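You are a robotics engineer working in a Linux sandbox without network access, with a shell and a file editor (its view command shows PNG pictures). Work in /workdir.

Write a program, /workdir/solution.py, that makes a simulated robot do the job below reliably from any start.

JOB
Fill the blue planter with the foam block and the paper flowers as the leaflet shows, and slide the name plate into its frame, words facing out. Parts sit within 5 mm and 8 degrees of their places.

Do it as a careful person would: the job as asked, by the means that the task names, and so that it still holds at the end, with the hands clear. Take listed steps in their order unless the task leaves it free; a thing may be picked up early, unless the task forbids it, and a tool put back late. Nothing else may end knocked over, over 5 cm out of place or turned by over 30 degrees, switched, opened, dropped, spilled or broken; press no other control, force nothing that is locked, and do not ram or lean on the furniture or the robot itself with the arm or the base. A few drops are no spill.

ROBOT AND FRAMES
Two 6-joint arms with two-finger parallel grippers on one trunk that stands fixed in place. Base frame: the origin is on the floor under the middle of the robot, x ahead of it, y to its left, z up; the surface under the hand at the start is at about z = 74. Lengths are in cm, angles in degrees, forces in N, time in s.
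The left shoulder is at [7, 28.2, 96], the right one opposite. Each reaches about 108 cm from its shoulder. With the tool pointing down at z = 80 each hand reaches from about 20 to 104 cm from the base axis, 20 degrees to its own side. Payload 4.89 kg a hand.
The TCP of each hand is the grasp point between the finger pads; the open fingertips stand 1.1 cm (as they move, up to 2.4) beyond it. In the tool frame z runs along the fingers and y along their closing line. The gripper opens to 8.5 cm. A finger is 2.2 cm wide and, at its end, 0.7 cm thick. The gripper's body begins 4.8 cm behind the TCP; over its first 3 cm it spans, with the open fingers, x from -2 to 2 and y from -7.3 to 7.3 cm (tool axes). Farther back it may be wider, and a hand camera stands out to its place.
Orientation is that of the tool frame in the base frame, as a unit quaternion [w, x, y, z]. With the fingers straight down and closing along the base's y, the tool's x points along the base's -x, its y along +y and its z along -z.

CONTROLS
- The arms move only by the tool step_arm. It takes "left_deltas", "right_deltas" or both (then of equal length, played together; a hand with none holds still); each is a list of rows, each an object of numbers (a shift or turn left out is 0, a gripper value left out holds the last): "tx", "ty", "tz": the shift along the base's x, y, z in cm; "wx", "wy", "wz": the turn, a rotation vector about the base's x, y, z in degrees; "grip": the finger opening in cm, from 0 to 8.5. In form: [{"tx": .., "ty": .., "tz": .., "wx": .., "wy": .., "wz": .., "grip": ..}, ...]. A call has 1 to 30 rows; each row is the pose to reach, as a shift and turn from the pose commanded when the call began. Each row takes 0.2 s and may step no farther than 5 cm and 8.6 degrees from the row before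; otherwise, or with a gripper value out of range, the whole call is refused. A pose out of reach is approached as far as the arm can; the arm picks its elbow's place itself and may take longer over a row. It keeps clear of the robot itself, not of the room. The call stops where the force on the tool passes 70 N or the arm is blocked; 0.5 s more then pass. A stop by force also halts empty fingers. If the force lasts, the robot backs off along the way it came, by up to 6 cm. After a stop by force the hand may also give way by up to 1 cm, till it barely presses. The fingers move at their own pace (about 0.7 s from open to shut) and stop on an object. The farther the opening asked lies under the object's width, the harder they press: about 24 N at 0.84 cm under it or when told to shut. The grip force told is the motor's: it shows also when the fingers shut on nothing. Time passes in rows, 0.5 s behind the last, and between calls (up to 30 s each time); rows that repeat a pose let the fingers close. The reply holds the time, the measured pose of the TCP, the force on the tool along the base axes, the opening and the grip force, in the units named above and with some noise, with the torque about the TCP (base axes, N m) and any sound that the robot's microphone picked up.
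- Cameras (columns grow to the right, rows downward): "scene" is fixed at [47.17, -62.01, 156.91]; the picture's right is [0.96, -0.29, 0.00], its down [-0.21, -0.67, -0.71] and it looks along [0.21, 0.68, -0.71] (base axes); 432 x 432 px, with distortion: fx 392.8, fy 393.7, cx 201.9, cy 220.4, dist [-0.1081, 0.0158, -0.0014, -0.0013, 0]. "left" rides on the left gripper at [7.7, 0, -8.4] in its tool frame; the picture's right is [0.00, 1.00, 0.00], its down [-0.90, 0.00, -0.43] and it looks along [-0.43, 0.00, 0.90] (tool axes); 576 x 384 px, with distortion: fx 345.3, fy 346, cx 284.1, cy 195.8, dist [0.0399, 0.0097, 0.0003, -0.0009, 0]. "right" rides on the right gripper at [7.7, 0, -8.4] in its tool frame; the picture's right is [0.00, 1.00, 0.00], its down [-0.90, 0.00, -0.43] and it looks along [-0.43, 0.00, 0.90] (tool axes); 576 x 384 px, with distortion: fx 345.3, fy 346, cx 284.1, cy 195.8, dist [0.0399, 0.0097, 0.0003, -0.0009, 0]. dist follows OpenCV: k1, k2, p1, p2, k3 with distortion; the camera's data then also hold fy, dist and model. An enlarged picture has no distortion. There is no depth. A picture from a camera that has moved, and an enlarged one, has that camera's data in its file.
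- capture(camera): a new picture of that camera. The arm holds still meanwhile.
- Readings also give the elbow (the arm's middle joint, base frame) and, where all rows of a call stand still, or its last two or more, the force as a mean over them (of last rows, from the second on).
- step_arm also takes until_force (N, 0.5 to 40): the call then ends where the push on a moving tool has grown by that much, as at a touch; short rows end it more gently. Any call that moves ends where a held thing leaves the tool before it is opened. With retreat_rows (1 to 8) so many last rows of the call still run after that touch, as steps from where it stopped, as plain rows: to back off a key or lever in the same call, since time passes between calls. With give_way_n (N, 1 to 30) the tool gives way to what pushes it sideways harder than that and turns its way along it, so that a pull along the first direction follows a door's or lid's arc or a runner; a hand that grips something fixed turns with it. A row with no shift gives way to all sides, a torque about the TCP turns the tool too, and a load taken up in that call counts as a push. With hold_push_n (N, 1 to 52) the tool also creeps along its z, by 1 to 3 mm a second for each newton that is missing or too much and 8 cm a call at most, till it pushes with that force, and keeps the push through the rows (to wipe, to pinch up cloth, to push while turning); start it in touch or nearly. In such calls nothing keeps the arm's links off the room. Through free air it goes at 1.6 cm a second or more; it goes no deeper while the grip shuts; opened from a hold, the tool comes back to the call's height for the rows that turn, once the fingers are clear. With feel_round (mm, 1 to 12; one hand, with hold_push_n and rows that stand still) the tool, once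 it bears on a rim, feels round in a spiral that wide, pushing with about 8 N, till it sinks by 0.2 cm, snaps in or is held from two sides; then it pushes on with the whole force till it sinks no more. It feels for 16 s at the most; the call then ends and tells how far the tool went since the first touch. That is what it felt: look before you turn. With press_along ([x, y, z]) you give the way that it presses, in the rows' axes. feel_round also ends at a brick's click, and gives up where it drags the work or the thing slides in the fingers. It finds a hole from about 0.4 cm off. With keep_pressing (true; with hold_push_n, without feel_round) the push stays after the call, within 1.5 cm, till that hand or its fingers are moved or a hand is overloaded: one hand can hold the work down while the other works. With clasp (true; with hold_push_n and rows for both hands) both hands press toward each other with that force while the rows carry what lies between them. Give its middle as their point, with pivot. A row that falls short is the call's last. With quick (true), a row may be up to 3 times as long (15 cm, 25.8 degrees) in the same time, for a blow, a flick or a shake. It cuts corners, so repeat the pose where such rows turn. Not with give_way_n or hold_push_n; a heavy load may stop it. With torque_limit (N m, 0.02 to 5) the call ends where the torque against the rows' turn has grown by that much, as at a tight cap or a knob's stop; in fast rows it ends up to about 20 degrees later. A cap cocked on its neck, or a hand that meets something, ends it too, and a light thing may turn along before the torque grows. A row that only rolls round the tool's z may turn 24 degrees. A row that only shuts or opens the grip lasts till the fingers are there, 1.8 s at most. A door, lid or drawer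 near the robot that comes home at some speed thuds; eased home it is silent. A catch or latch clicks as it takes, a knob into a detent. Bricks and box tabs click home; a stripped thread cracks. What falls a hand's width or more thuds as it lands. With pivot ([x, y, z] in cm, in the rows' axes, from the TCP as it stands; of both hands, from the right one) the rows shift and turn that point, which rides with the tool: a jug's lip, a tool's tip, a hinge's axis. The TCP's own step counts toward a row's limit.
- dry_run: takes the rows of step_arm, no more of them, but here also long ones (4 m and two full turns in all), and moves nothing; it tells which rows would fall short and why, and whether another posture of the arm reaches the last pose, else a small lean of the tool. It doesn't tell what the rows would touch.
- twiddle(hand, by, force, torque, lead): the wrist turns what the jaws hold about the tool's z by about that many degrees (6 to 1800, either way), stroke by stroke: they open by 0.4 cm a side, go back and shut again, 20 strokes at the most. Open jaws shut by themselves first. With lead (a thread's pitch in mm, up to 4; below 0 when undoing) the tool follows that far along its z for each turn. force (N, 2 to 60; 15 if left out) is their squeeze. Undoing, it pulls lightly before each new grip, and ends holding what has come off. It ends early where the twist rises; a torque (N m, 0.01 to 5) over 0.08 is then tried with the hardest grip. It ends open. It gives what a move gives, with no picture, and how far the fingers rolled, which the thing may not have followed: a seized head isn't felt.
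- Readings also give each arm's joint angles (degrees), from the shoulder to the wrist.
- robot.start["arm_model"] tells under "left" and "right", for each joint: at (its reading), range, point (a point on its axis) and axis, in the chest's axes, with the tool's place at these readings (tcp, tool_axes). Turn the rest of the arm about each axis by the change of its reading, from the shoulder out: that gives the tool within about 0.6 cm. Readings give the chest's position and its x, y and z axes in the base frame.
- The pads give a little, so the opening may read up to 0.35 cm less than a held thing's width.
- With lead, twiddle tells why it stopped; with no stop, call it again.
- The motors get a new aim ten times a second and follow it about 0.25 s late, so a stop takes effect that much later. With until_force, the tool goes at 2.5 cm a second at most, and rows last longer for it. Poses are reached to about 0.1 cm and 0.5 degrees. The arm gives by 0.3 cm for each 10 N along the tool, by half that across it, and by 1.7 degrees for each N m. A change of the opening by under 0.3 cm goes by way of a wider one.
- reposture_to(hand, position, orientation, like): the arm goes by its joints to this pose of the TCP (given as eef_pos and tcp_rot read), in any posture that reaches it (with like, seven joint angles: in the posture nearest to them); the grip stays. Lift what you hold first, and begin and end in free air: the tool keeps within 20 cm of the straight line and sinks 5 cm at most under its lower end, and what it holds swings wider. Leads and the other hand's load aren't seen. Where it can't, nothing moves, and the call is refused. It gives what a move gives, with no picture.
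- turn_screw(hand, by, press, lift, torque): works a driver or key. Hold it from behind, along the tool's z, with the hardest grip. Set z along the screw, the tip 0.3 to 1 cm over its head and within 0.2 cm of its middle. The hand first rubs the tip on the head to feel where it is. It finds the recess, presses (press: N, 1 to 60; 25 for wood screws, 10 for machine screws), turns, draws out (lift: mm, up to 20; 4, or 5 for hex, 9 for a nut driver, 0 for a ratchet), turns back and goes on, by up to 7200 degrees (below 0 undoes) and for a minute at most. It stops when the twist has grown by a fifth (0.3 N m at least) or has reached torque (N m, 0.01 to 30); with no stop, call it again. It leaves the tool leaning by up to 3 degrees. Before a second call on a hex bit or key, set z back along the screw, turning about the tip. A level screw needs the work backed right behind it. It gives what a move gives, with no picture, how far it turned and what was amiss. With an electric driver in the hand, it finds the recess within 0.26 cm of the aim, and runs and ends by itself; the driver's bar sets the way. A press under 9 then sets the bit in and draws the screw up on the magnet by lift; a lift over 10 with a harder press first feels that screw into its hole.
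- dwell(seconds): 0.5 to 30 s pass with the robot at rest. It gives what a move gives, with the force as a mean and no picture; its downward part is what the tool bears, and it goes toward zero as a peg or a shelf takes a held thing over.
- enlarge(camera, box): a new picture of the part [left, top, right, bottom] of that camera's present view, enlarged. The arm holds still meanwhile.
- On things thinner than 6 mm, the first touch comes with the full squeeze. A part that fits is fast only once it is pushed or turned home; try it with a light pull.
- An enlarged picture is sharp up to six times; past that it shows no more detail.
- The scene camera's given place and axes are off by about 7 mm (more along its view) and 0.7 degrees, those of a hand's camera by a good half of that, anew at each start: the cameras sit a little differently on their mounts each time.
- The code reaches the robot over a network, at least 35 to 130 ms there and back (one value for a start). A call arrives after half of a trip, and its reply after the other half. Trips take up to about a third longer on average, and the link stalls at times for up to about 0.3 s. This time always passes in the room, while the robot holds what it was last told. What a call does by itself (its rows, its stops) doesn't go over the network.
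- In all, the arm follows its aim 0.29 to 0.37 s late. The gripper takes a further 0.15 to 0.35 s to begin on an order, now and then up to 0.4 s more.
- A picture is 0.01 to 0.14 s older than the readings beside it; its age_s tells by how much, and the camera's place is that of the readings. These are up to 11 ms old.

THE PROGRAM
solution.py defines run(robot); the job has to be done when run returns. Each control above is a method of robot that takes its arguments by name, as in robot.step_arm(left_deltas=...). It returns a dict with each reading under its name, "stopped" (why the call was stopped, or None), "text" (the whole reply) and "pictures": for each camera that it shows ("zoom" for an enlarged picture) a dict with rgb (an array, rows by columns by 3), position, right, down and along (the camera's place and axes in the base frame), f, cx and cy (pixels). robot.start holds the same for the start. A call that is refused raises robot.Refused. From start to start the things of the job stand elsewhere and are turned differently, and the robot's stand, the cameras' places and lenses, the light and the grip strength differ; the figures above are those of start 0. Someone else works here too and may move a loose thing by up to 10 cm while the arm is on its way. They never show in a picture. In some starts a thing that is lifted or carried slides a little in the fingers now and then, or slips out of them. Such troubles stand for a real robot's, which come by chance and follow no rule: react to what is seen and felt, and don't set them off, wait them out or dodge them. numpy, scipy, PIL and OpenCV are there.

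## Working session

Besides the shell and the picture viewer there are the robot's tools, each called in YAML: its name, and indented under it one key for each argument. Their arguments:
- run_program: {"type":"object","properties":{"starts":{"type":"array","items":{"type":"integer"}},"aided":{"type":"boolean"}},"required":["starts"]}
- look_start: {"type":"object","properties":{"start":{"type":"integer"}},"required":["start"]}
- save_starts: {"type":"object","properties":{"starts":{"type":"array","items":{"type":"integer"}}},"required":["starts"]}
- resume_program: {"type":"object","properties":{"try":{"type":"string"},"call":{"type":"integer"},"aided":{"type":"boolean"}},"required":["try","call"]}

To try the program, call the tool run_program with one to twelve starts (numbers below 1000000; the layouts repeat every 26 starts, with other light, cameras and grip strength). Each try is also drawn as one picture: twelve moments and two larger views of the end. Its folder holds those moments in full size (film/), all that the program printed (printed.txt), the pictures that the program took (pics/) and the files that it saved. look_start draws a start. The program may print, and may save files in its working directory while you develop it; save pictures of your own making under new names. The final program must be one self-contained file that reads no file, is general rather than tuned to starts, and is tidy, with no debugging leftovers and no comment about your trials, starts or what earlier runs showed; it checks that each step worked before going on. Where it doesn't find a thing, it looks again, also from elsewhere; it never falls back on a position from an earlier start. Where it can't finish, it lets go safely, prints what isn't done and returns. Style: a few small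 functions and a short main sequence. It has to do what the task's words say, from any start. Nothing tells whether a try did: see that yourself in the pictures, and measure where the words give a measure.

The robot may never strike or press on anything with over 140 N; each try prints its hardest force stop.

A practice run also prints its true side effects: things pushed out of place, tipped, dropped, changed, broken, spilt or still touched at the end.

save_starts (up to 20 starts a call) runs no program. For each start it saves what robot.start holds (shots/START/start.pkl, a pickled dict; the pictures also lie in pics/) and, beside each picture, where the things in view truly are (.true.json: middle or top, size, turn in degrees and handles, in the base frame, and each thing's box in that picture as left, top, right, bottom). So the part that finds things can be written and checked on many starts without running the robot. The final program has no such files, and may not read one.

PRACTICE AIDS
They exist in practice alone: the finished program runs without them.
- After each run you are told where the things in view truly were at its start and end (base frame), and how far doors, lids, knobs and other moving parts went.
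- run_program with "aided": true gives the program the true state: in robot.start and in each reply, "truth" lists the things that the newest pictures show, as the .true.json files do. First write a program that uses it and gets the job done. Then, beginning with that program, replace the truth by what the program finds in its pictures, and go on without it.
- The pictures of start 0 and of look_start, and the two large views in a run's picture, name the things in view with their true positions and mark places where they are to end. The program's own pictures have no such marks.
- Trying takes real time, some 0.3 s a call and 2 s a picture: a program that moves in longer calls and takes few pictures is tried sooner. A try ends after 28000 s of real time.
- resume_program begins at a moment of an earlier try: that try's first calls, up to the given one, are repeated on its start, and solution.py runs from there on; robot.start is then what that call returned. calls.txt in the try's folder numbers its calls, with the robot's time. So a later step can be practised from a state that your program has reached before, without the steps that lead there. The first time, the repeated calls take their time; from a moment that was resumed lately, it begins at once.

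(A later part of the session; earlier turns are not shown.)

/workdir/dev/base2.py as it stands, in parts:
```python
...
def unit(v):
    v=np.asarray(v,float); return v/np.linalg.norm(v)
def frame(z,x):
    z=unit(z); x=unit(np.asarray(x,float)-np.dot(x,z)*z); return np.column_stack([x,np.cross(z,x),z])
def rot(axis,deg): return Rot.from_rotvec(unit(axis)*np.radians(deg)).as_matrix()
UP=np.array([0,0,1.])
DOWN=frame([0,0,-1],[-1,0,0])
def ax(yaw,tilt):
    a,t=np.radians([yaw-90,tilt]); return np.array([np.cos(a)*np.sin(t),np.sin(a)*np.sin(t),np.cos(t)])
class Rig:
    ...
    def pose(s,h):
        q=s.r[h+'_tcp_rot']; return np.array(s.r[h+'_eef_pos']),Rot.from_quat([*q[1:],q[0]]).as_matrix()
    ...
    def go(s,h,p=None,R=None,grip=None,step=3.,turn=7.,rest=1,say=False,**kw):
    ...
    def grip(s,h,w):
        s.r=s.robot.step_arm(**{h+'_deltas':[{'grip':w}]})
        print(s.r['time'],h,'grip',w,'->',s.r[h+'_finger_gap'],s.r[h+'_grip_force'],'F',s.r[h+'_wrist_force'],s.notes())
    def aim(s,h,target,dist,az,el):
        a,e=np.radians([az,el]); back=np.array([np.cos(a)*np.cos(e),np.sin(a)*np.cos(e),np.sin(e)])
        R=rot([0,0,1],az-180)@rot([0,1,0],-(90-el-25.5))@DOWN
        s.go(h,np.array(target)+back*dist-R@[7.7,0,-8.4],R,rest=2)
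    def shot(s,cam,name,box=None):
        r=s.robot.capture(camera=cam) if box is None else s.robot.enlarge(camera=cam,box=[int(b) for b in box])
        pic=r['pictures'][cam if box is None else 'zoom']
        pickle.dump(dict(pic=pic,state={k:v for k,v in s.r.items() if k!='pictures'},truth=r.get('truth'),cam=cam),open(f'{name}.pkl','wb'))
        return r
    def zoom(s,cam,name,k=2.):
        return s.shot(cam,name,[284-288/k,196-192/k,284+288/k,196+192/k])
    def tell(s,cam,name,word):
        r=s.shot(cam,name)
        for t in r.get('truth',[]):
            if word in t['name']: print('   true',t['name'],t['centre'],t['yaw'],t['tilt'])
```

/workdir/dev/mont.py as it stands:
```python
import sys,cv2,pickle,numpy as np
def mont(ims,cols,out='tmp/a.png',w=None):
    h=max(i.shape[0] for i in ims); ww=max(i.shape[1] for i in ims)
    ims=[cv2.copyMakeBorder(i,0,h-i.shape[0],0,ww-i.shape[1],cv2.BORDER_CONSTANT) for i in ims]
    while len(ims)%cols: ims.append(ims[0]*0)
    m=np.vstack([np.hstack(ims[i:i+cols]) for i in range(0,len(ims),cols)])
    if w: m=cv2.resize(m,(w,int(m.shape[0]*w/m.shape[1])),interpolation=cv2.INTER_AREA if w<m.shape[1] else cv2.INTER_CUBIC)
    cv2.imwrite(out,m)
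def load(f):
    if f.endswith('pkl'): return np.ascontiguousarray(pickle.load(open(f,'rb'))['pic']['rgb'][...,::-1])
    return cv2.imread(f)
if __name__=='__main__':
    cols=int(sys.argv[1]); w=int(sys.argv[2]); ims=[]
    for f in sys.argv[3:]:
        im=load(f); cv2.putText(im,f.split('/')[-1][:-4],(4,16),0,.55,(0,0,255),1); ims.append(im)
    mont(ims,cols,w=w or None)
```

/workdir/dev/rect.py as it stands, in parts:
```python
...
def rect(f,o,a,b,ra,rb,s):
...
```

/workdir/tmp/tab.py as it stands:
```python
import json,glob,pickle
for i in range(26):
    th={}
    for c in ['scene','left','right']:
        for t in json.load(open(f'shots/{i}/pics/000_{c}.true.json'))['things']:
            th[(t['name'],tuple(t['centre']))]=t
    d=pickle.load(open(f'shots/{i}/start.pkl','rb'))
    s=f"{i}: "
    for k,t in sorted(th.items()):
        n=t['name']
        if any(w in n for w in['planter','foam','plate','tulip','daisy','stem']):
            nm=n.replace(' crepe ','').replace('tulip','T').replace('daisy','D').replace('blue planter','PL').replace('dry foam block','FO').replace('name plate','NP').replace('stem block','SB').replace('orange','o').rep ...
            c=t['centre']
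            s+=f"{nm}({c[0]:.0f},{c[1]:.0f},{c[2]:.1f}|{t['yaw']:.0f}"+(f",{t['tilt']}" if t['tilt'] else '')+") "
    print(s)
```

View /workdir/tmp/a.png

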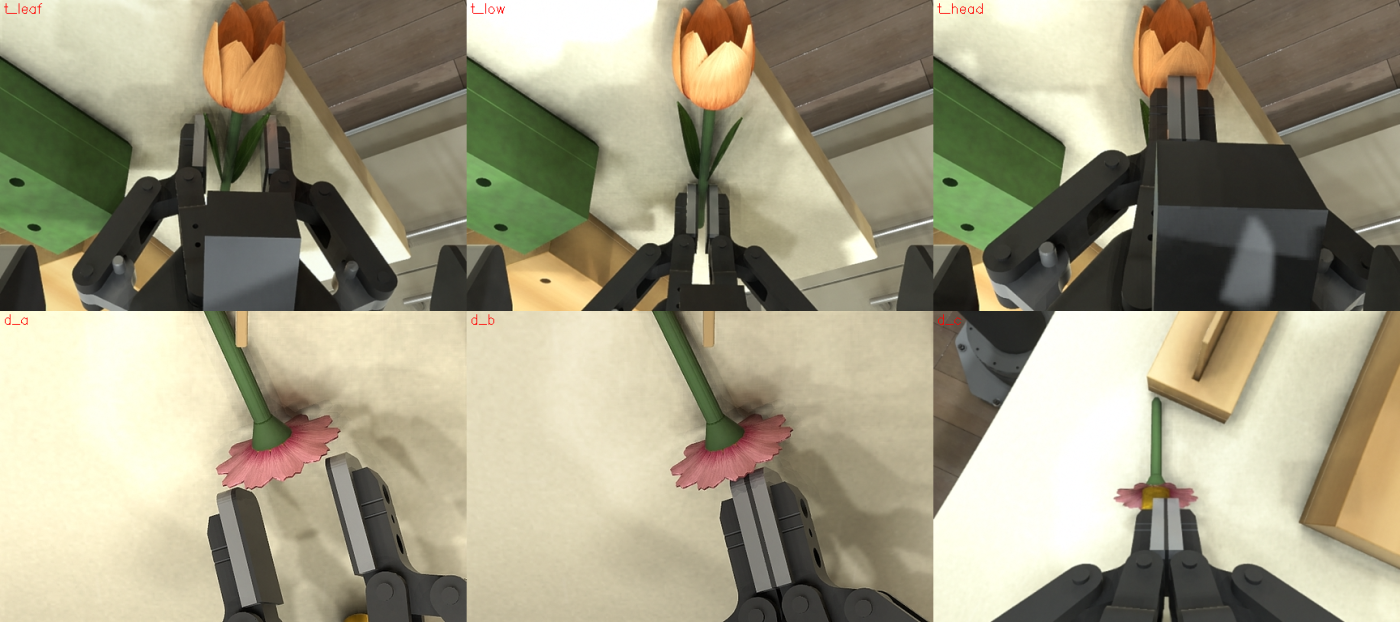

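```bash
cd /workdir; cat > dev/p4.py <<'E'
def run(robot):
    g=Rig(robot)
    g.go('left',[60,25,95],DOWN)
    def seq(name,moves,rows=1):
        out=[]
        for d in moves:
            p0=g.pose('left')[0]
            g.r=robot.step_arm(left_deltas=[dict(tx=d[0]*(k+1)/rows,ty=d[1]*(k+1)/rows,tz=d[2]*(k+1)/rows) for k in range(rows)])
            out.append(np.round((g.pose('left')[0]-p0-d)*100).astype(int))
        print(name,' '.join('%d,%d,%d'%tuple(o) for o in out))
    seq('zero',[(0,0,0)]*4)
    seq('z.03',[(0,0,-.03)]*12); seq('z.08',[(0,0,-.08)]*10); seq('z.12',[(0,0,-.12)]*10); seq('z.2',[(0,0,-.2)]*10); seq('z.5',[(0,0,-.5)]*8)
    seq('z2',[(0,0,2),(0,0,-2)]*5); seq('z2/8',[(0,0,2),(0,0,-2)]*5,8); seq('x.15',[(.15,0,0),(-.15,0,0)]*5); seq('x.04',[(.04,0,0)]*10)
    # tulip by the lower stem, tilted
    c=np.array([54.2,20.6,75.2]); a=ax(-33,84); side=unit(np.cross(UP,a)); z=-rot(side,-50)@a; R=frame(z,-a)
    corner=c+a*(5.2-9); corner[2]=74.15; p=corner-R@[-1.1,0,2.35]
    g.go('right',[50,-35,105],DOWN)
    g.go('left',[54,20,92],R,grip=2.5);g.go('left',p-z*4,R); g.go('left',p,R,step=1,until_force=5,say=True); g.grip('left',0); g.shot('left','t_a')
    P,Q=g.pose('left'); a_t=Q.T@a; tip_t=Q.T@(c-9*a-P); print(a_t,tip_t)
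    g.go('left',p+UP*12,R,say=True); g.tell('left','t_b','orange')
    R2=frame([np.sin(np.radians(50)),0,-np.cos(np.radians(50))],-UP)
    hole=np.array([63.696,16.563,79.2]); g.go('left',hole+UP*8-R2@tip_t,R2); 
    for i in range(2): g.go('left',hole+UP*.5-R2@tip_t,R2,say=True)
    g.aim('right',hole+UP*3,32,-115,35); g.zoom('right','t_c',3); g.tell('right','t_d','orange'); g.shot('left','t_e')
    for d in (0,.5,1,1.5,2,2.5,3,3.4):
        g.go('left',hole-UP*d-R2@tip_t,R2,step=.25,until_force=12,say=True)
    g.tell('right','t_f','orange'); g.zoom('right','t_g',3); g.grip('left',2.5); g.tell('right','t_h','orange'); P,Q=g.pose('left'); g.go('left',P-Q[:,2]*8,Q)
    g.go('left',[55,16,102],DOWN,grip=0); g.go('left',hole+UP*22,DOWN); g.go('left',hole+UP*12,DOWN,step=.5,until_force=4,say=True); g.tell('right','t_i','orange')
    g.go('left',hole+UP*12,DOWN,step=.3,until_force=12,say=True); g.tell('right','t_j','orange'); g.go('left',hole+UP*24,DOWN); g.go('left',[50,38,105],DOWN,grip=8.5)
    # daisy by the knob
    c=np.array([60,-27,75.2]); a=ax(25,73); side=unit(np.cross(UP,a)); z=-rot(side,-35)@a; R=frame(z,-a)
    corner=c+a*2.55; p=corner-R@[1.1-.25,0,2.35]
    g.go('right',[55,-30,95],DOWN); g.go('right',p-z*8,R,grip=3); g.go('right',p-z*1.5,R); g.aim('left',[60,-27,76],36,115,30)
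    g.go('right',p,R,step=.5,until_force=4,say=True); g.zoom('left','d_a',5); g.grip('right',0); g.zoom('left','d_b',5); g.tell('right','d_c','pink')
    P,Q=g.pose('right'); a_t=Q.T@a; tip_t=Q.T@(c-3.65*a-P); print(a_t,tip_t)
    g.go('right',p+UP*12,R,say=True);g.tell('right','d_d','pink')
    g.go('left',[50,35,105],DOWN)
    hole=np.array([63.62,2.803,79.2])
    R2=frame([np.sin(np.radians(35)),0,-np.cos(np.radians(35))],-UP); g.go('right',hole+UP*5-R2@tip_t,rot(UP,60)@R2);g.go('right',hole+UP*3-R2@tip_t,R2)
    for i in range(2): g.go('right',hole+UP*.5-R2@tip_t,R2,say=True)
    g.aim('left',hole+UP*3,34,125,35); g.tell('left','d_e','pink'); g.zoom('left','d_f',3); g.shot('right','d_g')
    for d in (0,.5,1,1.5,2,2.5,3,3.5,4):
        g.go('right',hole-UP*d-R2@tip_t,R2,step=.25,until_force=8,say=True)
        if g.r['stopped']: break
    g.tell('left','d_h','pink'); g.zoom('left','d_i',3); g.grip('right',3); P,Q=g.pose('right'); g.go('right',P-Q[:,2]*8,Q); g.tell('left','d_j','pink')
E
cat dev/base2.py dev/p4.py > solution.py
```

```text
(no output)
```

run_program:
  starts: [0]
  aided: true

```text
start 0: the program ran to its end; ended at 203 s after 165 calls; force stops 0; side effects: none; picture: runs/007_start0/film.png
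truly, at the start (base frame, cm): blue planter middle [73.4, 3.5, 76.3], turned -90.0 degrees; dry foam block middle [63.9, 8.3, 76.6], turned -80.0 degrees; red crepe tulip middle [80.5, 35.8, 75.2], turned 11.0 degrees; yellow crepe tulip middle [84.9, 13.1, 75.2], turned -157.0 degrees; purple crepe tulip middle [86.7, 22.8, 75.2], turned -166.0 degrees; orange crepe tulip middle [54.2, 20.6, 75.2], turned -33.0 degrees; white crepe daisy middle [80.3, -32.9, 75.2], turned -125.0 degrees; pink crepe daisy middle [60.0, -27.0, 75.2], turned 25.0 degrees; white crepe daisy middle [85.5, -24.7, 75.2], turned 73.0 degrees; name plate middle [59.8, -18.5, 76.9], turned -90.0 degrees; slotted block middle [59.8, -18.5, 74.9], turned -90.0 degrees; stem block middle [74.8, -20.0, 75.7], turned -90.0 degrees; stem block middle [70.8, 27.0, 76.2], turned -90.0 degrees; brass bush middle [64.8, -41.0, 74.9], turned -90.0 degrees; black shafted roller middle [75.8, -40.5, 80.8], turned -90.0 degrees; brass bush middle [64.8, -47.0, 74.9], turned -90.0 degrees
truly, at the end (base frame, cm): blue planter middle [73.4, 3.5, 76.3], turned -90.0 degrees; dry foam block middle [63.7, 8.4, 76.6], turned -78.0 degrees; red crepe tulip middle [80.5, 35.8, 75.2], turned 11.0 degrees; yellow crepe tulip middle [84.9, 13.1, 75.2], turned -157.0 degrees; purple crepe tulip middle [86.7, 22.8, 75.2], turned -166.0 degrees; orange crepe tulip middle [63.1, 16.6, 85.0], turned 89.0 degrees; white crepe daisy middle [80.3, -32.9, 75.2], turned -125.0 degrees; pink crepe daisy middle [58.5, -24.9, 75.2], turned 47.0 degrees; white crepe daisy middle [85.5, -24.7, 75.2], turned 73.0 degrees; name plate middle [59.7, -18.1, 76.9], turned -94.0 degrees; slotted block middle [59.7, -18.0, 74.9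], turned -94.0 degrees; stem block middle [70.8, 27.0, 76.2], turned -90.0 degrees; stem block middle [74.8, -20.0, 75.7], turned -90.0 degrees; leaflet middle [99.7, 3.5, 87.3], turned -90.0 degrees
0] 89.0 1
167.4 right at [ 62.08 -31.35  77.58] err [ 0.15 -0.22  0.31] [-0.12  0.06  0.34] F [0.6, -0.2, 0.7] gap 3.0 0.1 stopped in row 4 (right hand): the force on the tool changed by as much as was asked; the commanded pose now lies on the row's line, as far along as the tool got ["stopped in row 4 (right hand): the force on the tool changed by as much as was asked; the commanded pose now lies on the row's line, as far along as the tool got"]
169.0 right grip 0 -> 0.02 19.2 F [-0.4, -0.3, 0.5] []
   true pink crepe daisy [59.5, -26.3, 75.2] 28.0 73
[-0.57 -0.01 -0.82] [4.45 0.02 7.85]
170.1 right at [ 62.09 -31.39  77.59] err [  0.16  -0.26 -11.68] [-0.12  0.06  0.34] F [0.0, 0.2, 0.0] gap 0.02 18.8 stopped in row 1 (right hand): the held thing left the tool; the commanded pose is now the measured one ['stopped in row 1 (right hand): the held thing left the tool; the commanded pose is now the measured one']
   true pink crepe daisy [59.5, -26.2, 75.2] 29.0 73
182.9 right at [62.68  2.65 88.73] err [-0.08 -0.13  0.05] [-0.18  0.34 -0.18] F [0.1, 0.2, 0.2] gap 0.02 19.4 None []
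184.0 right at [62.73  2.85 88.61] err [-0.03  0.07 -0.07] [ 0.12 -0.17  0.4 ] F [-0.1, 0.2, 0.0] gap 0.02 18.9 None []
   true pink crepe daisy [58.5, -24.9, 75.2] 47.0 73
188.5 right at [62.82  2.81 88.22] err [0.06 0.03 0.04] [ 0.14 -0.17 -0.07] F [0.0, 0.6, -0.5] gap 0.02 18.8 None []
190.1 right at [62.77  2.7  87.55] err [ 0.01 -0.08 -0.13] [-0.18  0.45 -0.18] F [0.4, -0.2, -0.2] gap 0.02 19.2 None []
191.3 right at [62.73  2.85 87.24] err [-0.03  0.07  0.06] [ 0.14 -0.17 -0.07] F [0.5, -0.6, 0.9] gap 0.02 19.5 None []
192.8 right at [62.84  2.9  86.72] err [0.08 0.12 0.04] [ 0.14 -0.17 -0.07] F [0.5, -0.1, 0.4] gap 0.02 19.3 None []
194.3 right at [62.76  2.68 86.29] err [-0.   -0.1   0.11] [-0.36 -0.02  0.37] F [0.1, 0.5, -0.3] gap 0.02 18.8 None []
195.8 right at [62.77  2.68 85.65] err [ 0.01 -0.1  -0.03] [ 0.29  0.31 -0.15] F [-0.4, -0.1, -0.1] gap 0.02 19.9 None []
197.1 right at [62.69  2.84 85.22] err [-0.07  0.06  0.04] [-0.33 -0.06 -0.1 ] F [0.2, 0.8, 1.0] gap 0.02 19.4 None []
198.6 right at [62.8   2.81 84.55] err [ 0.04  0.03 -0.13] [ 0.18 -0.28 -0.18] F [-0.4, 0.4, 0.2] gap 0.02 19.3 None []
199.9 right at [62.81  2.8  84.24] err [0.05 0.02 0.06] [-0.21  0.45  0.29] F [0.2, 0.2, 0.8] gap 0.02 19.2 None []
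   true pink crepe daisy [58.5, -24.9, 75.2] 47.0 73
201.6 right grip 3 -> 3.0 0.0 F [-0.5, 0.6, 0.0] []
   true pink crepe daisy [58.5, -24.9, 75.2] 47.0 73
```

```bash
cd /workdir; sed -e "s/None \[\]//; s/the commanded pose now lies.*//; s/hand): the force on the tool changed by as much as was asked//" runs/007_start0/printed.txt | head -36 | cut -c1-220; python3 dev/mont.py 3 1400 runs/007_start0/{t_a,t_c,t_g,d_a,d_b,d_c}.pkl
```

```text
zero 1,2,1 0,0,0 0,0,0 0,0,0
z.03 0,0,3 0,-1,-9 0,0,4 -2,1,-8 5,10,-7 -2,-11,5 0,1,3 0,-1,3 1,-1,-10 -1,0,3 0,0,3 0,1,-9
z.08 -1,0,9 0,2,-12 0,0,9 4,9,-3 0,-2,-1 0,0,9 9,-4,-4 0,0,9 0,0,-2 -1,-2,0
z.12 0,6,-10 -11,-8,3 9,-6,1 1,-2,3 -3,0,-5 5,13,-2 9,-15,4 -15,5,-1 -6,11,3 3,0,4
z.2 -2,2,-2 10,-5,-15 -4,-9,14 -8,0,-1 10,-1,-2 3,8,1 -1,2,-1 1,-3,5 -3,-9,-7 1,11,13
z.5 -6,1,-1 9,-1,-5 8,-4,-14 -12,-6,12 0,1,-7 6,6,3 -1,1,-3 -14,1,6
z2 10,8,-7 -2,1,4 -4,-10,-4 2,6,3 5,14,-3 1,-2,10 -5,-13,-7 2,3,-1 -13,-7,-2 10,-3,4
z2/8 -9,4,1 -1,0,-8 4,6,2 14,4,1 -4,-21,-1 -6,20,-2 7,-18,8 -16,4,-7 16,6,0 -12,4,-2
x.15 9,5,4 3,-7,-5 -6,-4,3 -4,7,8 -1,6,0 1,-5,-2 8,0,4 -9,-3,-13 11,2,4 0,-8,-3
x.04 -2,1,0 -1,9,0 -5,-1,0 6,-2,3 -4,0,0 5,-3,-1 -2,1,9 -4,0,0 4,-4,1 -2,10,-10
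111.4 left at [56.07 23.31 76.73] err [ 0.03 -0.12  0.02] [-0.43  0.16  0.01] F [-0.4, -0.4, 0.8] gap 2.48 0.0 
112.7 left grip 0 -> 0.6 22.4 F [0.5, 0.1, 0.0] []
[-0.77  0.   -0.64] [ 3.35 -0.1   5.19]
114.5 left at [56.03 23.27 88.68] err [-0.01 -0.16 -0.03] [ 0.22 -0.28 -0.04] F [-0.2, 0.4, -0.1] gap 0.6 22.0 
   true orange crepe tulip [54.2, 20.5, 87.1] -33.0 85
121.0 left at [61.86 16.71 85.65] err [-0.02  0.05  0.05] [-0.05 -0.16  0.1 ] F [-0.2, 0.4, -0.3] gap 0.6 22.0 
122.1 left at [61.93 16.6  85.53] err [ 0.05 -0.06 -0.07] [0.16 0.31 0.2 ] F [-0.4, -0.3, -0.4] gap 0.6 22.4 
   true orange crepe tulip [63.8, 16.6, 88.6] 90.0 1
127.9 left at [61.82 16.68 85.07] err [-0.06  0.02 -0.03] [-0.05 -0.16  0.1 ] F [0.0, -0.1, 0.0] gap 0.6 22.5 
129.2 left at [61.85 16.66 85.03] err [-0.03  0.    0.43] [-0.05 -0.57  0.1 ] F [-2.0, -0.4, 8.9] gap 0.6 22.2 
131.1 left at [62.01 16.6  83.67] err [ 0.13 -0.06 -0.43] [-0.01  0.46 -0.26] F [0.2, 0.6, 0.4] gap 0.6 22.7 
132.2 left at [61.92 16.63 83.69] err [ 0.04 -0.03  0.09] [-0.01  0.46 -0.26] F [0.3, 0.3, -0.3] gap 0.6 22.3 
133.7 left at [61.82 16.72 83.08] err [-0.06  0.06 -0.02] [-0.1  -0.05  0.21] F [0.5, -0.2, -0.2] gap 0.6 22.1 
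134.9 left at [61.8  16.64 82.6 ] err [-0.08 -0.02 -0.  ] [-0.1  -0.16  0.21] F [0.0, 1.0, 2.2] gap 0.6 22.0 
136.4 left at [61.9  16.7  81.99] err [ 0.02  0.04 -0.11] [ 0.3  -0.31 -0.37] F [0.1, -0.4, 0.1] gap 0.6 22.6 
137.7 left at [61.88 16.6  81.83] err [ 0.   -0.06  0.13] [0.01 0.31 0.26] F [0.5, -0.1, 0.3] gap 0.6 22.4 
   true orange crepe tulip [64.0, 16.6, 85.4] 90.0 4
139.3 left grip 2.5 -> 2.46 0.1 F [0.6, -0.2, 0.2] []
   true orange crepe tulip [63.2, 16.6, 85.0] 88.0 1
147.9 left at [63.67 16.71 96.41] err [-0.03  0.15  5.21] [-0.23  0.   -0.34] F [0.6, 0.2, 0.9] gap 0.0 19.4 stopped in row 12 (left ; 
   true orange crepe tulip [63.2, 16.6, 85.0] 88.0 1
149.4 left at [63.86 16.78 96.37] err [0.16 0.22 5.17] [-0.23 -0.46  0.11] F [-0.1, -0.6, 2.2] gap 0.0 14.0 stopped in row 4 (left ; 
   true orange crepe tulip [63.3, 16.6, 85.0] 89.0 1
167.4 right at [ 62.08 -31.35  77.58] err [ 0.15 -0.22  0.31] [-0.12  0.06  0.34] F [0.6, -0.2, 0.7] gap 3.0 0.1 stopped in row 4 (right ; 
169.0 right grip 0 -> 0.02 19.2 F [-0.4, -0.3, 0.5] []
   true pink crepe daisy [59.5, -26.3, 75.2] 28.0 73
```

View /workdir/tmp/a.png

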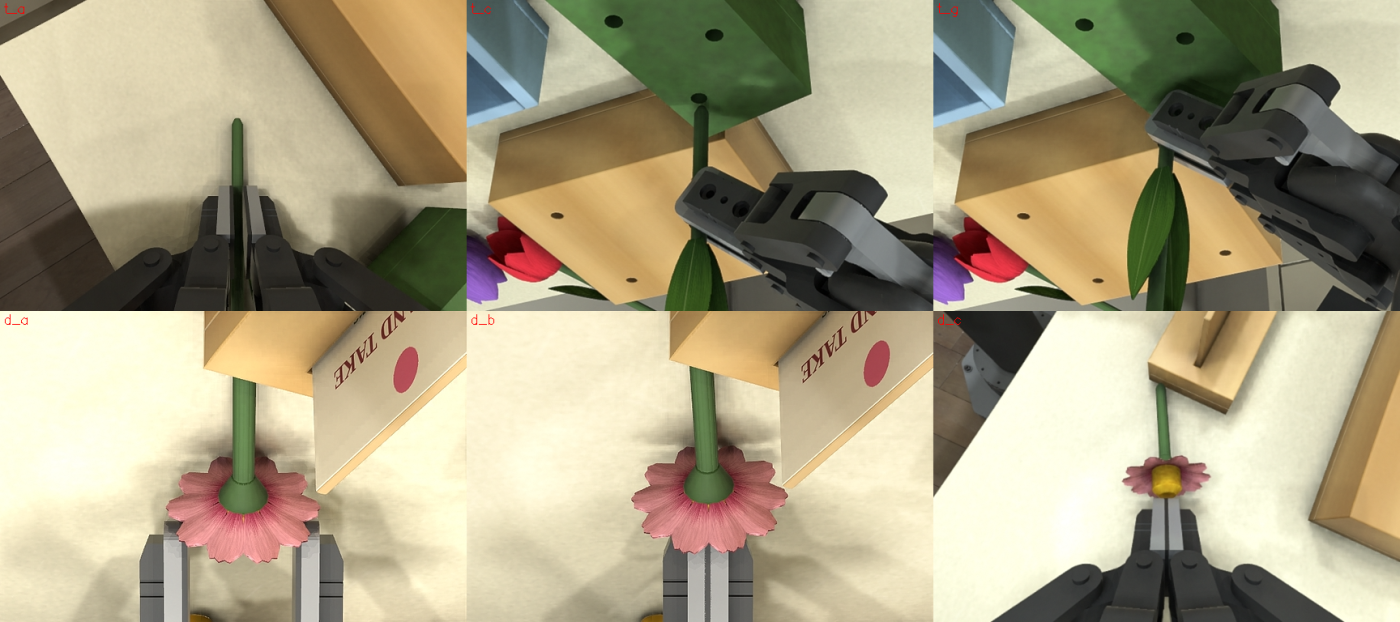

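```bash
cd /workdir
cat > dev/g.py <<'E'
import sys; sys.path.insert(0,'dev')
from rect import *
ims=[]
for n,axi in (('a',0),('b',1),('c',1),('e',0)):
    f=f'runs/005_start0/grip_{n}.pkl'; st=pickle.load(open(f,'rb'))['state']; q=st['right_tcp_rot']; R=Rot.from_quat([*q[1:],q[0]]).as_matrix()
    ims.append(rect(f,st['right_eef_pos'],R[:,axi],R[:,2],(-8,11) if axi==0 else (-8,8),(-16,3),25))
ims=[np.clip(255*(i/255.)**.55,0,255).astype('u1') for i in ims]
cv2.imwrite('tmp/a.png',np.hstack(ims))
E
python3 dev/g.py
```

```text
(no output)
```

View /workdir/tmp/a.png

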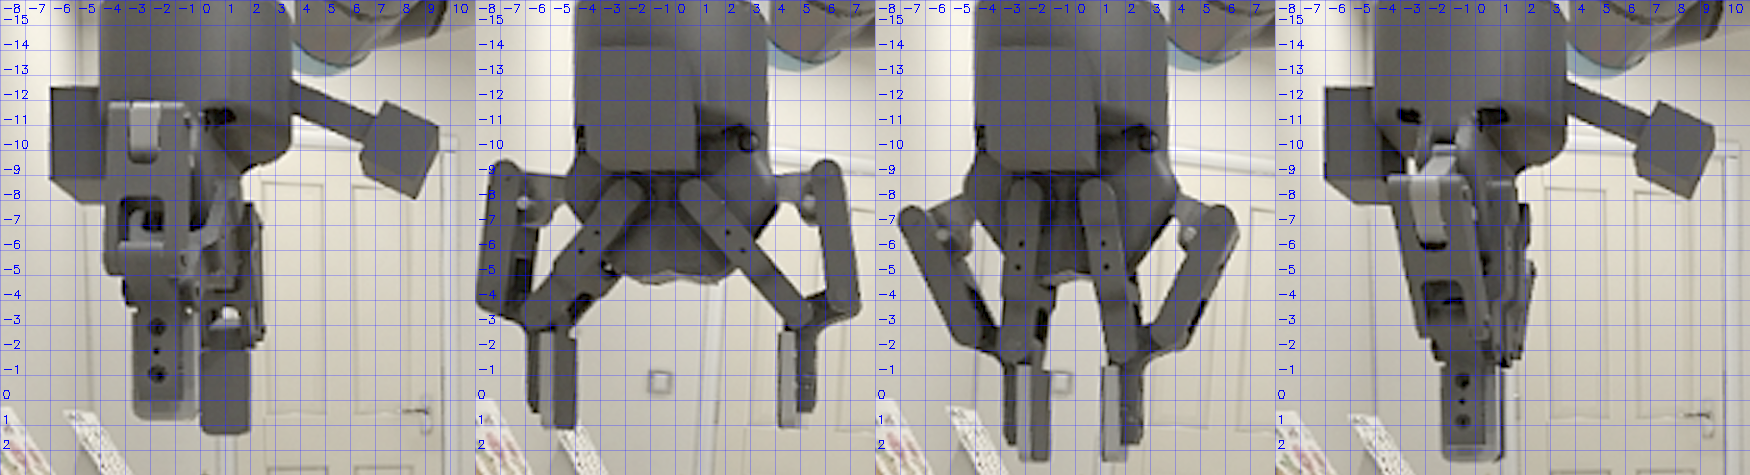

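```bash
cd /workdir
mkdir -p dev/src; cat > dev/src/10_geometry.py <<'E'
"""Fills the planter as the leaflet shows: name plate, foam block, tulips, daisies.

Lengths are in cm and angles in degrees. A pose is a 4 x 4 matrix, and most helpers
also take stacks of poses. A flower's frame has its origin at the tip of the stem
and z toward the head. A box's frame lies in the middle of its top face, with x along
its length and y toward its back.
"""
from dataclasses import dataclass
from itertools import product

import cv2
import numpy as np
from scipy import ndimage
from scipy.optimize import least_squares
from scipy.spatial import cKDTree
from scipy.spatial.transform import Rotation

X, Y, Z = np.eye(3)
SIDE = {"left": 1, "right": -1}
OTHER = {"left": "right", "right": "left"}


class Trouble(Exception):
    """A step did not work out and has to be begun again."""


# ---------------------------------------------------------------- geometry

def length(v):
    return np.linalg.norm(v, axis=-1)


def unit(v):
    return v / np.maximum(length(v), 1e-9)[..., None]


def dot(a, b):
    return np.sum(a * b, axis=-1)


def angle(a, b):
    return np.degrees(np.arccos(np.clip(dot(unit(a), unit(b)), -1, 1)))


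def heading(azimuth, elevation=0.0):
    az, el = np.broadcast_arrays(np.radians(azimuth), np.radians(elevation))
    return np.stack([np.cos(az) * np.cos(el), np.sin(az) * np.cos(el), np.sin(el)], -1)


def azimuth(v):
    return np.degrees(np.arctan2(v[..., 1], v[..., 0]))


def frame(origin, z, x):
    """The pose at origin with this z axis and its x axis as near to x as can be."""
    origin, z, x = np.broadcast_arrays(np.asarray(origin, float), unit(z), x)
    x = unit(x - dot(x, z)[..., None] * z)
    pose = np.zeros(z.shape[:-1] + (4, 4))
    pose[..., :3, :] = np.stack([x, np.cross(z, x), z, origin], -1)
    pose[..., 3, 3] = 1
    return pose


def shift(v):
    return frame(v, Z, X)


def turn(rotvec):
    rotvec = np.asarray(rotvec, float)
    pose = shift(np.zeros(rotvec.shape))
    matrix = Rotation.from_rotvec(rotvec.reshape(-1, 3), degrees=True).as_matrix()
    pose[..., :3, :3] = matrix.reshape(rotvec.shape + (3,))
    return pose


def spin(axis, degrees):
    return turn(np.multiply.outer(np.asarray(degrees, float), axis))


def nudge(six):
    return shift(six[:3]) @ turn(six[3:])


def at(pose):
    return pose[..., :3, 3]


def axis(pose, i):
    return pose[..., :3, i]


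def inverse(pose):
    return np.linalg.inv(pose)


def carry(pose, points):
    return points @ np.swapaxes(pose[..., :3, :3], -1, -2) + at(pose)[..., None, :]


def difference(a, b):
    """The shift and the rotation vector, in base axes, that lead from pose a to pose b."""
    rotation = Rotation.from_matrix(b[..., :3, :3] @ np.swapaxes(a[..., :3, :3], -1, -2))
    return at(b) - at(a), rotation.as_rotvec(degrees=True)


def grid(*ranges):
    return np.stack(np.meshgrid(*ranges, indexing="ij"), -1)


E
cat > dev/src/20_arm.py <<'E'
# ---------------------------------------------------------------- the robot's body

UPPER_ARM, FOREARM, WRIST_INSET, WRIST_LINK, HAND_LENGTH = 42.5, 39.2, 13.4, 10.0, 24.2
CAMERA = frame([7.7, 0, -8.4], np.array([-0.431, 0, 0.902]), Y)


def finger_reach(gap):
    """How far the fingertips stand beyond the TCP at this opening."""
    return 2.38 - 1.28 * (gap / 8.5) ** 2.7


def gripper_balls(gap):
    """Rows of x, y, z, radius that cover the gripper in its tool frame."""
    y, z = gap / 2, finger_reach(gap)
    finger = [(x, y + out, z - back, r) for x in (-1, 0, 1)
              for out, back, r in ((0.35, 0.38, 0.38), (0.65, 1.3, 0.65), (0.65, 2.4, 0.7))]
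    finger = [(x * (1.1 - r), y_, z_, r) for x, y_, z_, r in finger]
    finger += [(0, y + 0.9, z - 3.6, 1.3), (0, y + 1.8, z - 4.9, 1.8),
               (0, 3.8 + 0.5 * y, z - 7.2, 2.0), (0, 5.3 + 0.2 * y, -8, 2.2)]
    body = [(0, 0, -6.5, 2.8), (0, 0, -10.5, 4.6), (0, 0, -15, 5.0), (0, 0, -19.5, 5.8),
            (8.3, 0, -10, 2.4), (5.2, 0, -11.6, 1.5), (-4.2, 0, -10.3, 3.0)]
    return np.vstack([finger, np.array(finger) * [1, -1, 1, 1], body])


def wrist_axes(hand, tool_z, tcp):
    """The wrist's middle, the normal of the arm's plane and the axis of the wrist's link."""
    wrist = tcp - HAND_LENGTH * tool_z
    out = wrist - [6, 42 * SIDE[hand], 96]
    inset = np.arcsin(WRIST_INSET / np.maximum(length(out[..., :2]), WRIST_INSET))
    across = heading(azimuth(out) + SIDE[hand] * np.degrees(inset) + 90)
    return wrist, across, unit(np.cross(tool_z, across))


def wrist_roll(hand, pose):
    link = wrist_axes(hand, axis(pose, 2), at(pose))[2]
    return np.degrees(np.arctan2(dot(link, axis(pose, 1)), -dot(link, axis(pose, 0))))


def tool_pose(hand, tcp, tool_z, roll):
    link = wrist_axes(hand, unit(tool_z), np.asarray(tcp, float))[2]
    return frame(tcp, tool_z, -link) @ spin(Z, roll)


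def arm_balls(hand, pose):
    """Balls that cover the arm behind the gripper, and whether it can take the pose."""
    base = np.array([6, 42 * SIDE[hand], 96.0])
    wrist, across, link = wrist_axes(hand, axis(pose, 2), at(pose))
    knee = wrist - WRIST_LINK * link
    cuff = knee + SIDE[hand] * WRIST_INSET * across
    span, way = length(cuff - base), unit(cuff - base)
    along = (span ** 2 + UPPER_ARM ** 2 - FOREARM ** 2) / (2 * span)
    rise = np.sqrt(np.maximum(UPPER_ARM ** 2 - along ** 2, 0))
    elbow = base + along[..., None] * way + rise[..., None] * np.cross(way, across)
    centres = [wrist, wrist - 3 * axis(pose, 2), (wrist + knee) / 2, knee, (knee + cuff) / 2]
    centres += [cuff + t * (elbow - cuff) for t in np.linspace(0, 1, 7)]
    able = ((span > 26) & (span < UPPER_ARM + FOREARM - 1.0)
            & (abs(wrist_roll(hand, pose)) < 168) & (abs(dot(across, axis(pose, 2))) < 0.9)
            & (axis(pose, 2)[..., 2] < -0.35))
    return np.stack(centres, -2), able


def body_balls(hand, pose, gap, load=None):
    """Centres and radii of balls over hand, arm and load, and whether the pose is in reach."""
    balls = gripper_balls(gap) if load is None else np.vstack([gripper_balls(gap), load])
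    arm, able = arm_balls(hand, pose)
    centres = np.concatenate([carry(pose, balls[:, :3]), arm], -2)
    return centres, np.r_[balls[:, 3], np.full(arm.shape[-2], 7.5)], able


def sweep(hand, stops):
    """Poses in small steps through the stops, on a way that the wrist's roll allows."""
    poses = []
    for a, b in zip(stops[:-1], stops[1:]):
        rolls = wrist_roll(hand, a), wrist_roll(hand, b)
        swing = abs(rolls[1] - rolls[0]) + angle(axis(a, 2), axis(b, 2))
        count = int(max(length(at(b) - at(a)) * 1.3 / 2.8, swing * 1.2 / 5.5)) + 1
        t = np.linspace(0, 1, count + 1)[1:, None]
        poses.append(tool_pose(hand, at(a) + t * (at(b) - at(a)),
                               axis(a, 2) + t * (axis(b, 2) - axis(a, 2)),
                               rolls[0] + t[:, 0] * (rolls[1] - rolls[0])))
    return np.concatenate(poses)


E
cat > dev/t_arm.py <<'E'
import pickle,glob
exec(open('dev/src/10_geometry.py').read()+open('dev/src/20_arm.py').read())
for f in ['shots/3/start.pkl','shots/24/start.pkl']+sorted(glob.glob('runs/005_start0/cal_*_[2357].pkl')):
    d=pickle.load(open(f,'rb')); st=d.get('state',d)
    for h in SIDE:
        if 'cal_' in f and h not in f: continue
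        q=st[h+'_tcp_rot']; T=shift(st[h+'_eef_pos']); T[:3,:3]=Rotation.from_quat([*q[1:],q[0]]).as_matrix()
        c,ok=arm_balls(h,T); r=wrist_roll(h,T)
        print(h,ok,round(r,1),st[h+'_joint angles'][-1],np.round(c[-1]-st[h+'_elbow'],1),np.abs(tool_pose(h,at(T),axis(T,2),r)-T).max().round(6))
E
python3 dev/t_arm.py
```

```text
left True -13.6 13.6 [-0.   0.5 -0.1] 0.0
right True -10.0 -10.0 [ 0.  -0.7 -0.1] 0.0
left True -15.2 15.1 [ 0.   0.4 -0.1] 0.0
right True -0.6 -0.6 [ 0.2 -0.7  0. ] 0.0
left True 28.3 -28.2 [0.2 0.8 0.1] 0.0
left True 74.1 -74.1 [0.3 0.7 0.2] 0.0
left True -111.3 111.3 [0.6 0.5 0.1] 0.0
left True 34.0 -33.9 [0.2 0.7 0. ] 0.0
right True 79.4 79.4 [ 0.5 -0.4  0. ] 0.0
right True 123.0 123.0 [ 0.3 -0.7 -0. ] 0.0
right True -61.2 -61.3 [ 0.5 -0.7 -0.3] 0.0
right True 82.0 81.9 [ 0.2 -0.6  0.1] 0.0
```

```bash
cd /workdir; cat > dev/p5.py <<'E'
KEYS=("tx","ty","tz","wx","wy","wz")
def run(robot):
    st={'r':robot.start}
    def pose(h):
        q=st['r'][h+'_tcp_rot']; T=shift(st['r'][h+'_eef_pos']); T[:3,:3]=Rotation.from_quat([*q[1:],q[0]]).as_matrix(); return T
    def go(h,T):
        P=sweep(h,[pose(h),T]); P=np.concatenate([P,[T,T]])
        for k in range(0,len(P),24):
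            s,t=difference(pose(h),P[k:k+24])
            st['r']=robot.step_arm(**{h+'_deltas':[dict(zip(KEYS,map(float,r))) for r in np.hstack([s,t])]})
            n=[l for l in st['r']['text'].split('\n') if not l.startswith(('left_','right_','chest','time')) and 'joints allow' not in l]
            if n: print(h,at(T),n)
    park=lambda h: tool_pose(h,[40,48*SIDE[h],108],-Z,0)
    for h in SIDE: go(h,frame(at(pose(h))*[1,1,0]+108*Z,-Z,-X)); go(h,park(h))
    for h in SIDE:
        s=SIDE[h]
        for x,y,az in [(54,38,180),(54,20,180),(54,2,180),(72,2,90),(76,14,270),(78,28,90),(78,40,270),(80,42,90)]:
            go(h,frame([x,s*y-4,109],-Z,heading(az*s)))
            robot.capture(camera=h)
        go(h,park(h))
E
cat dev/src/10_geometry.py dev/src/20_arm.py dev/p5.py > solution.py
```

```text
(no output)
```

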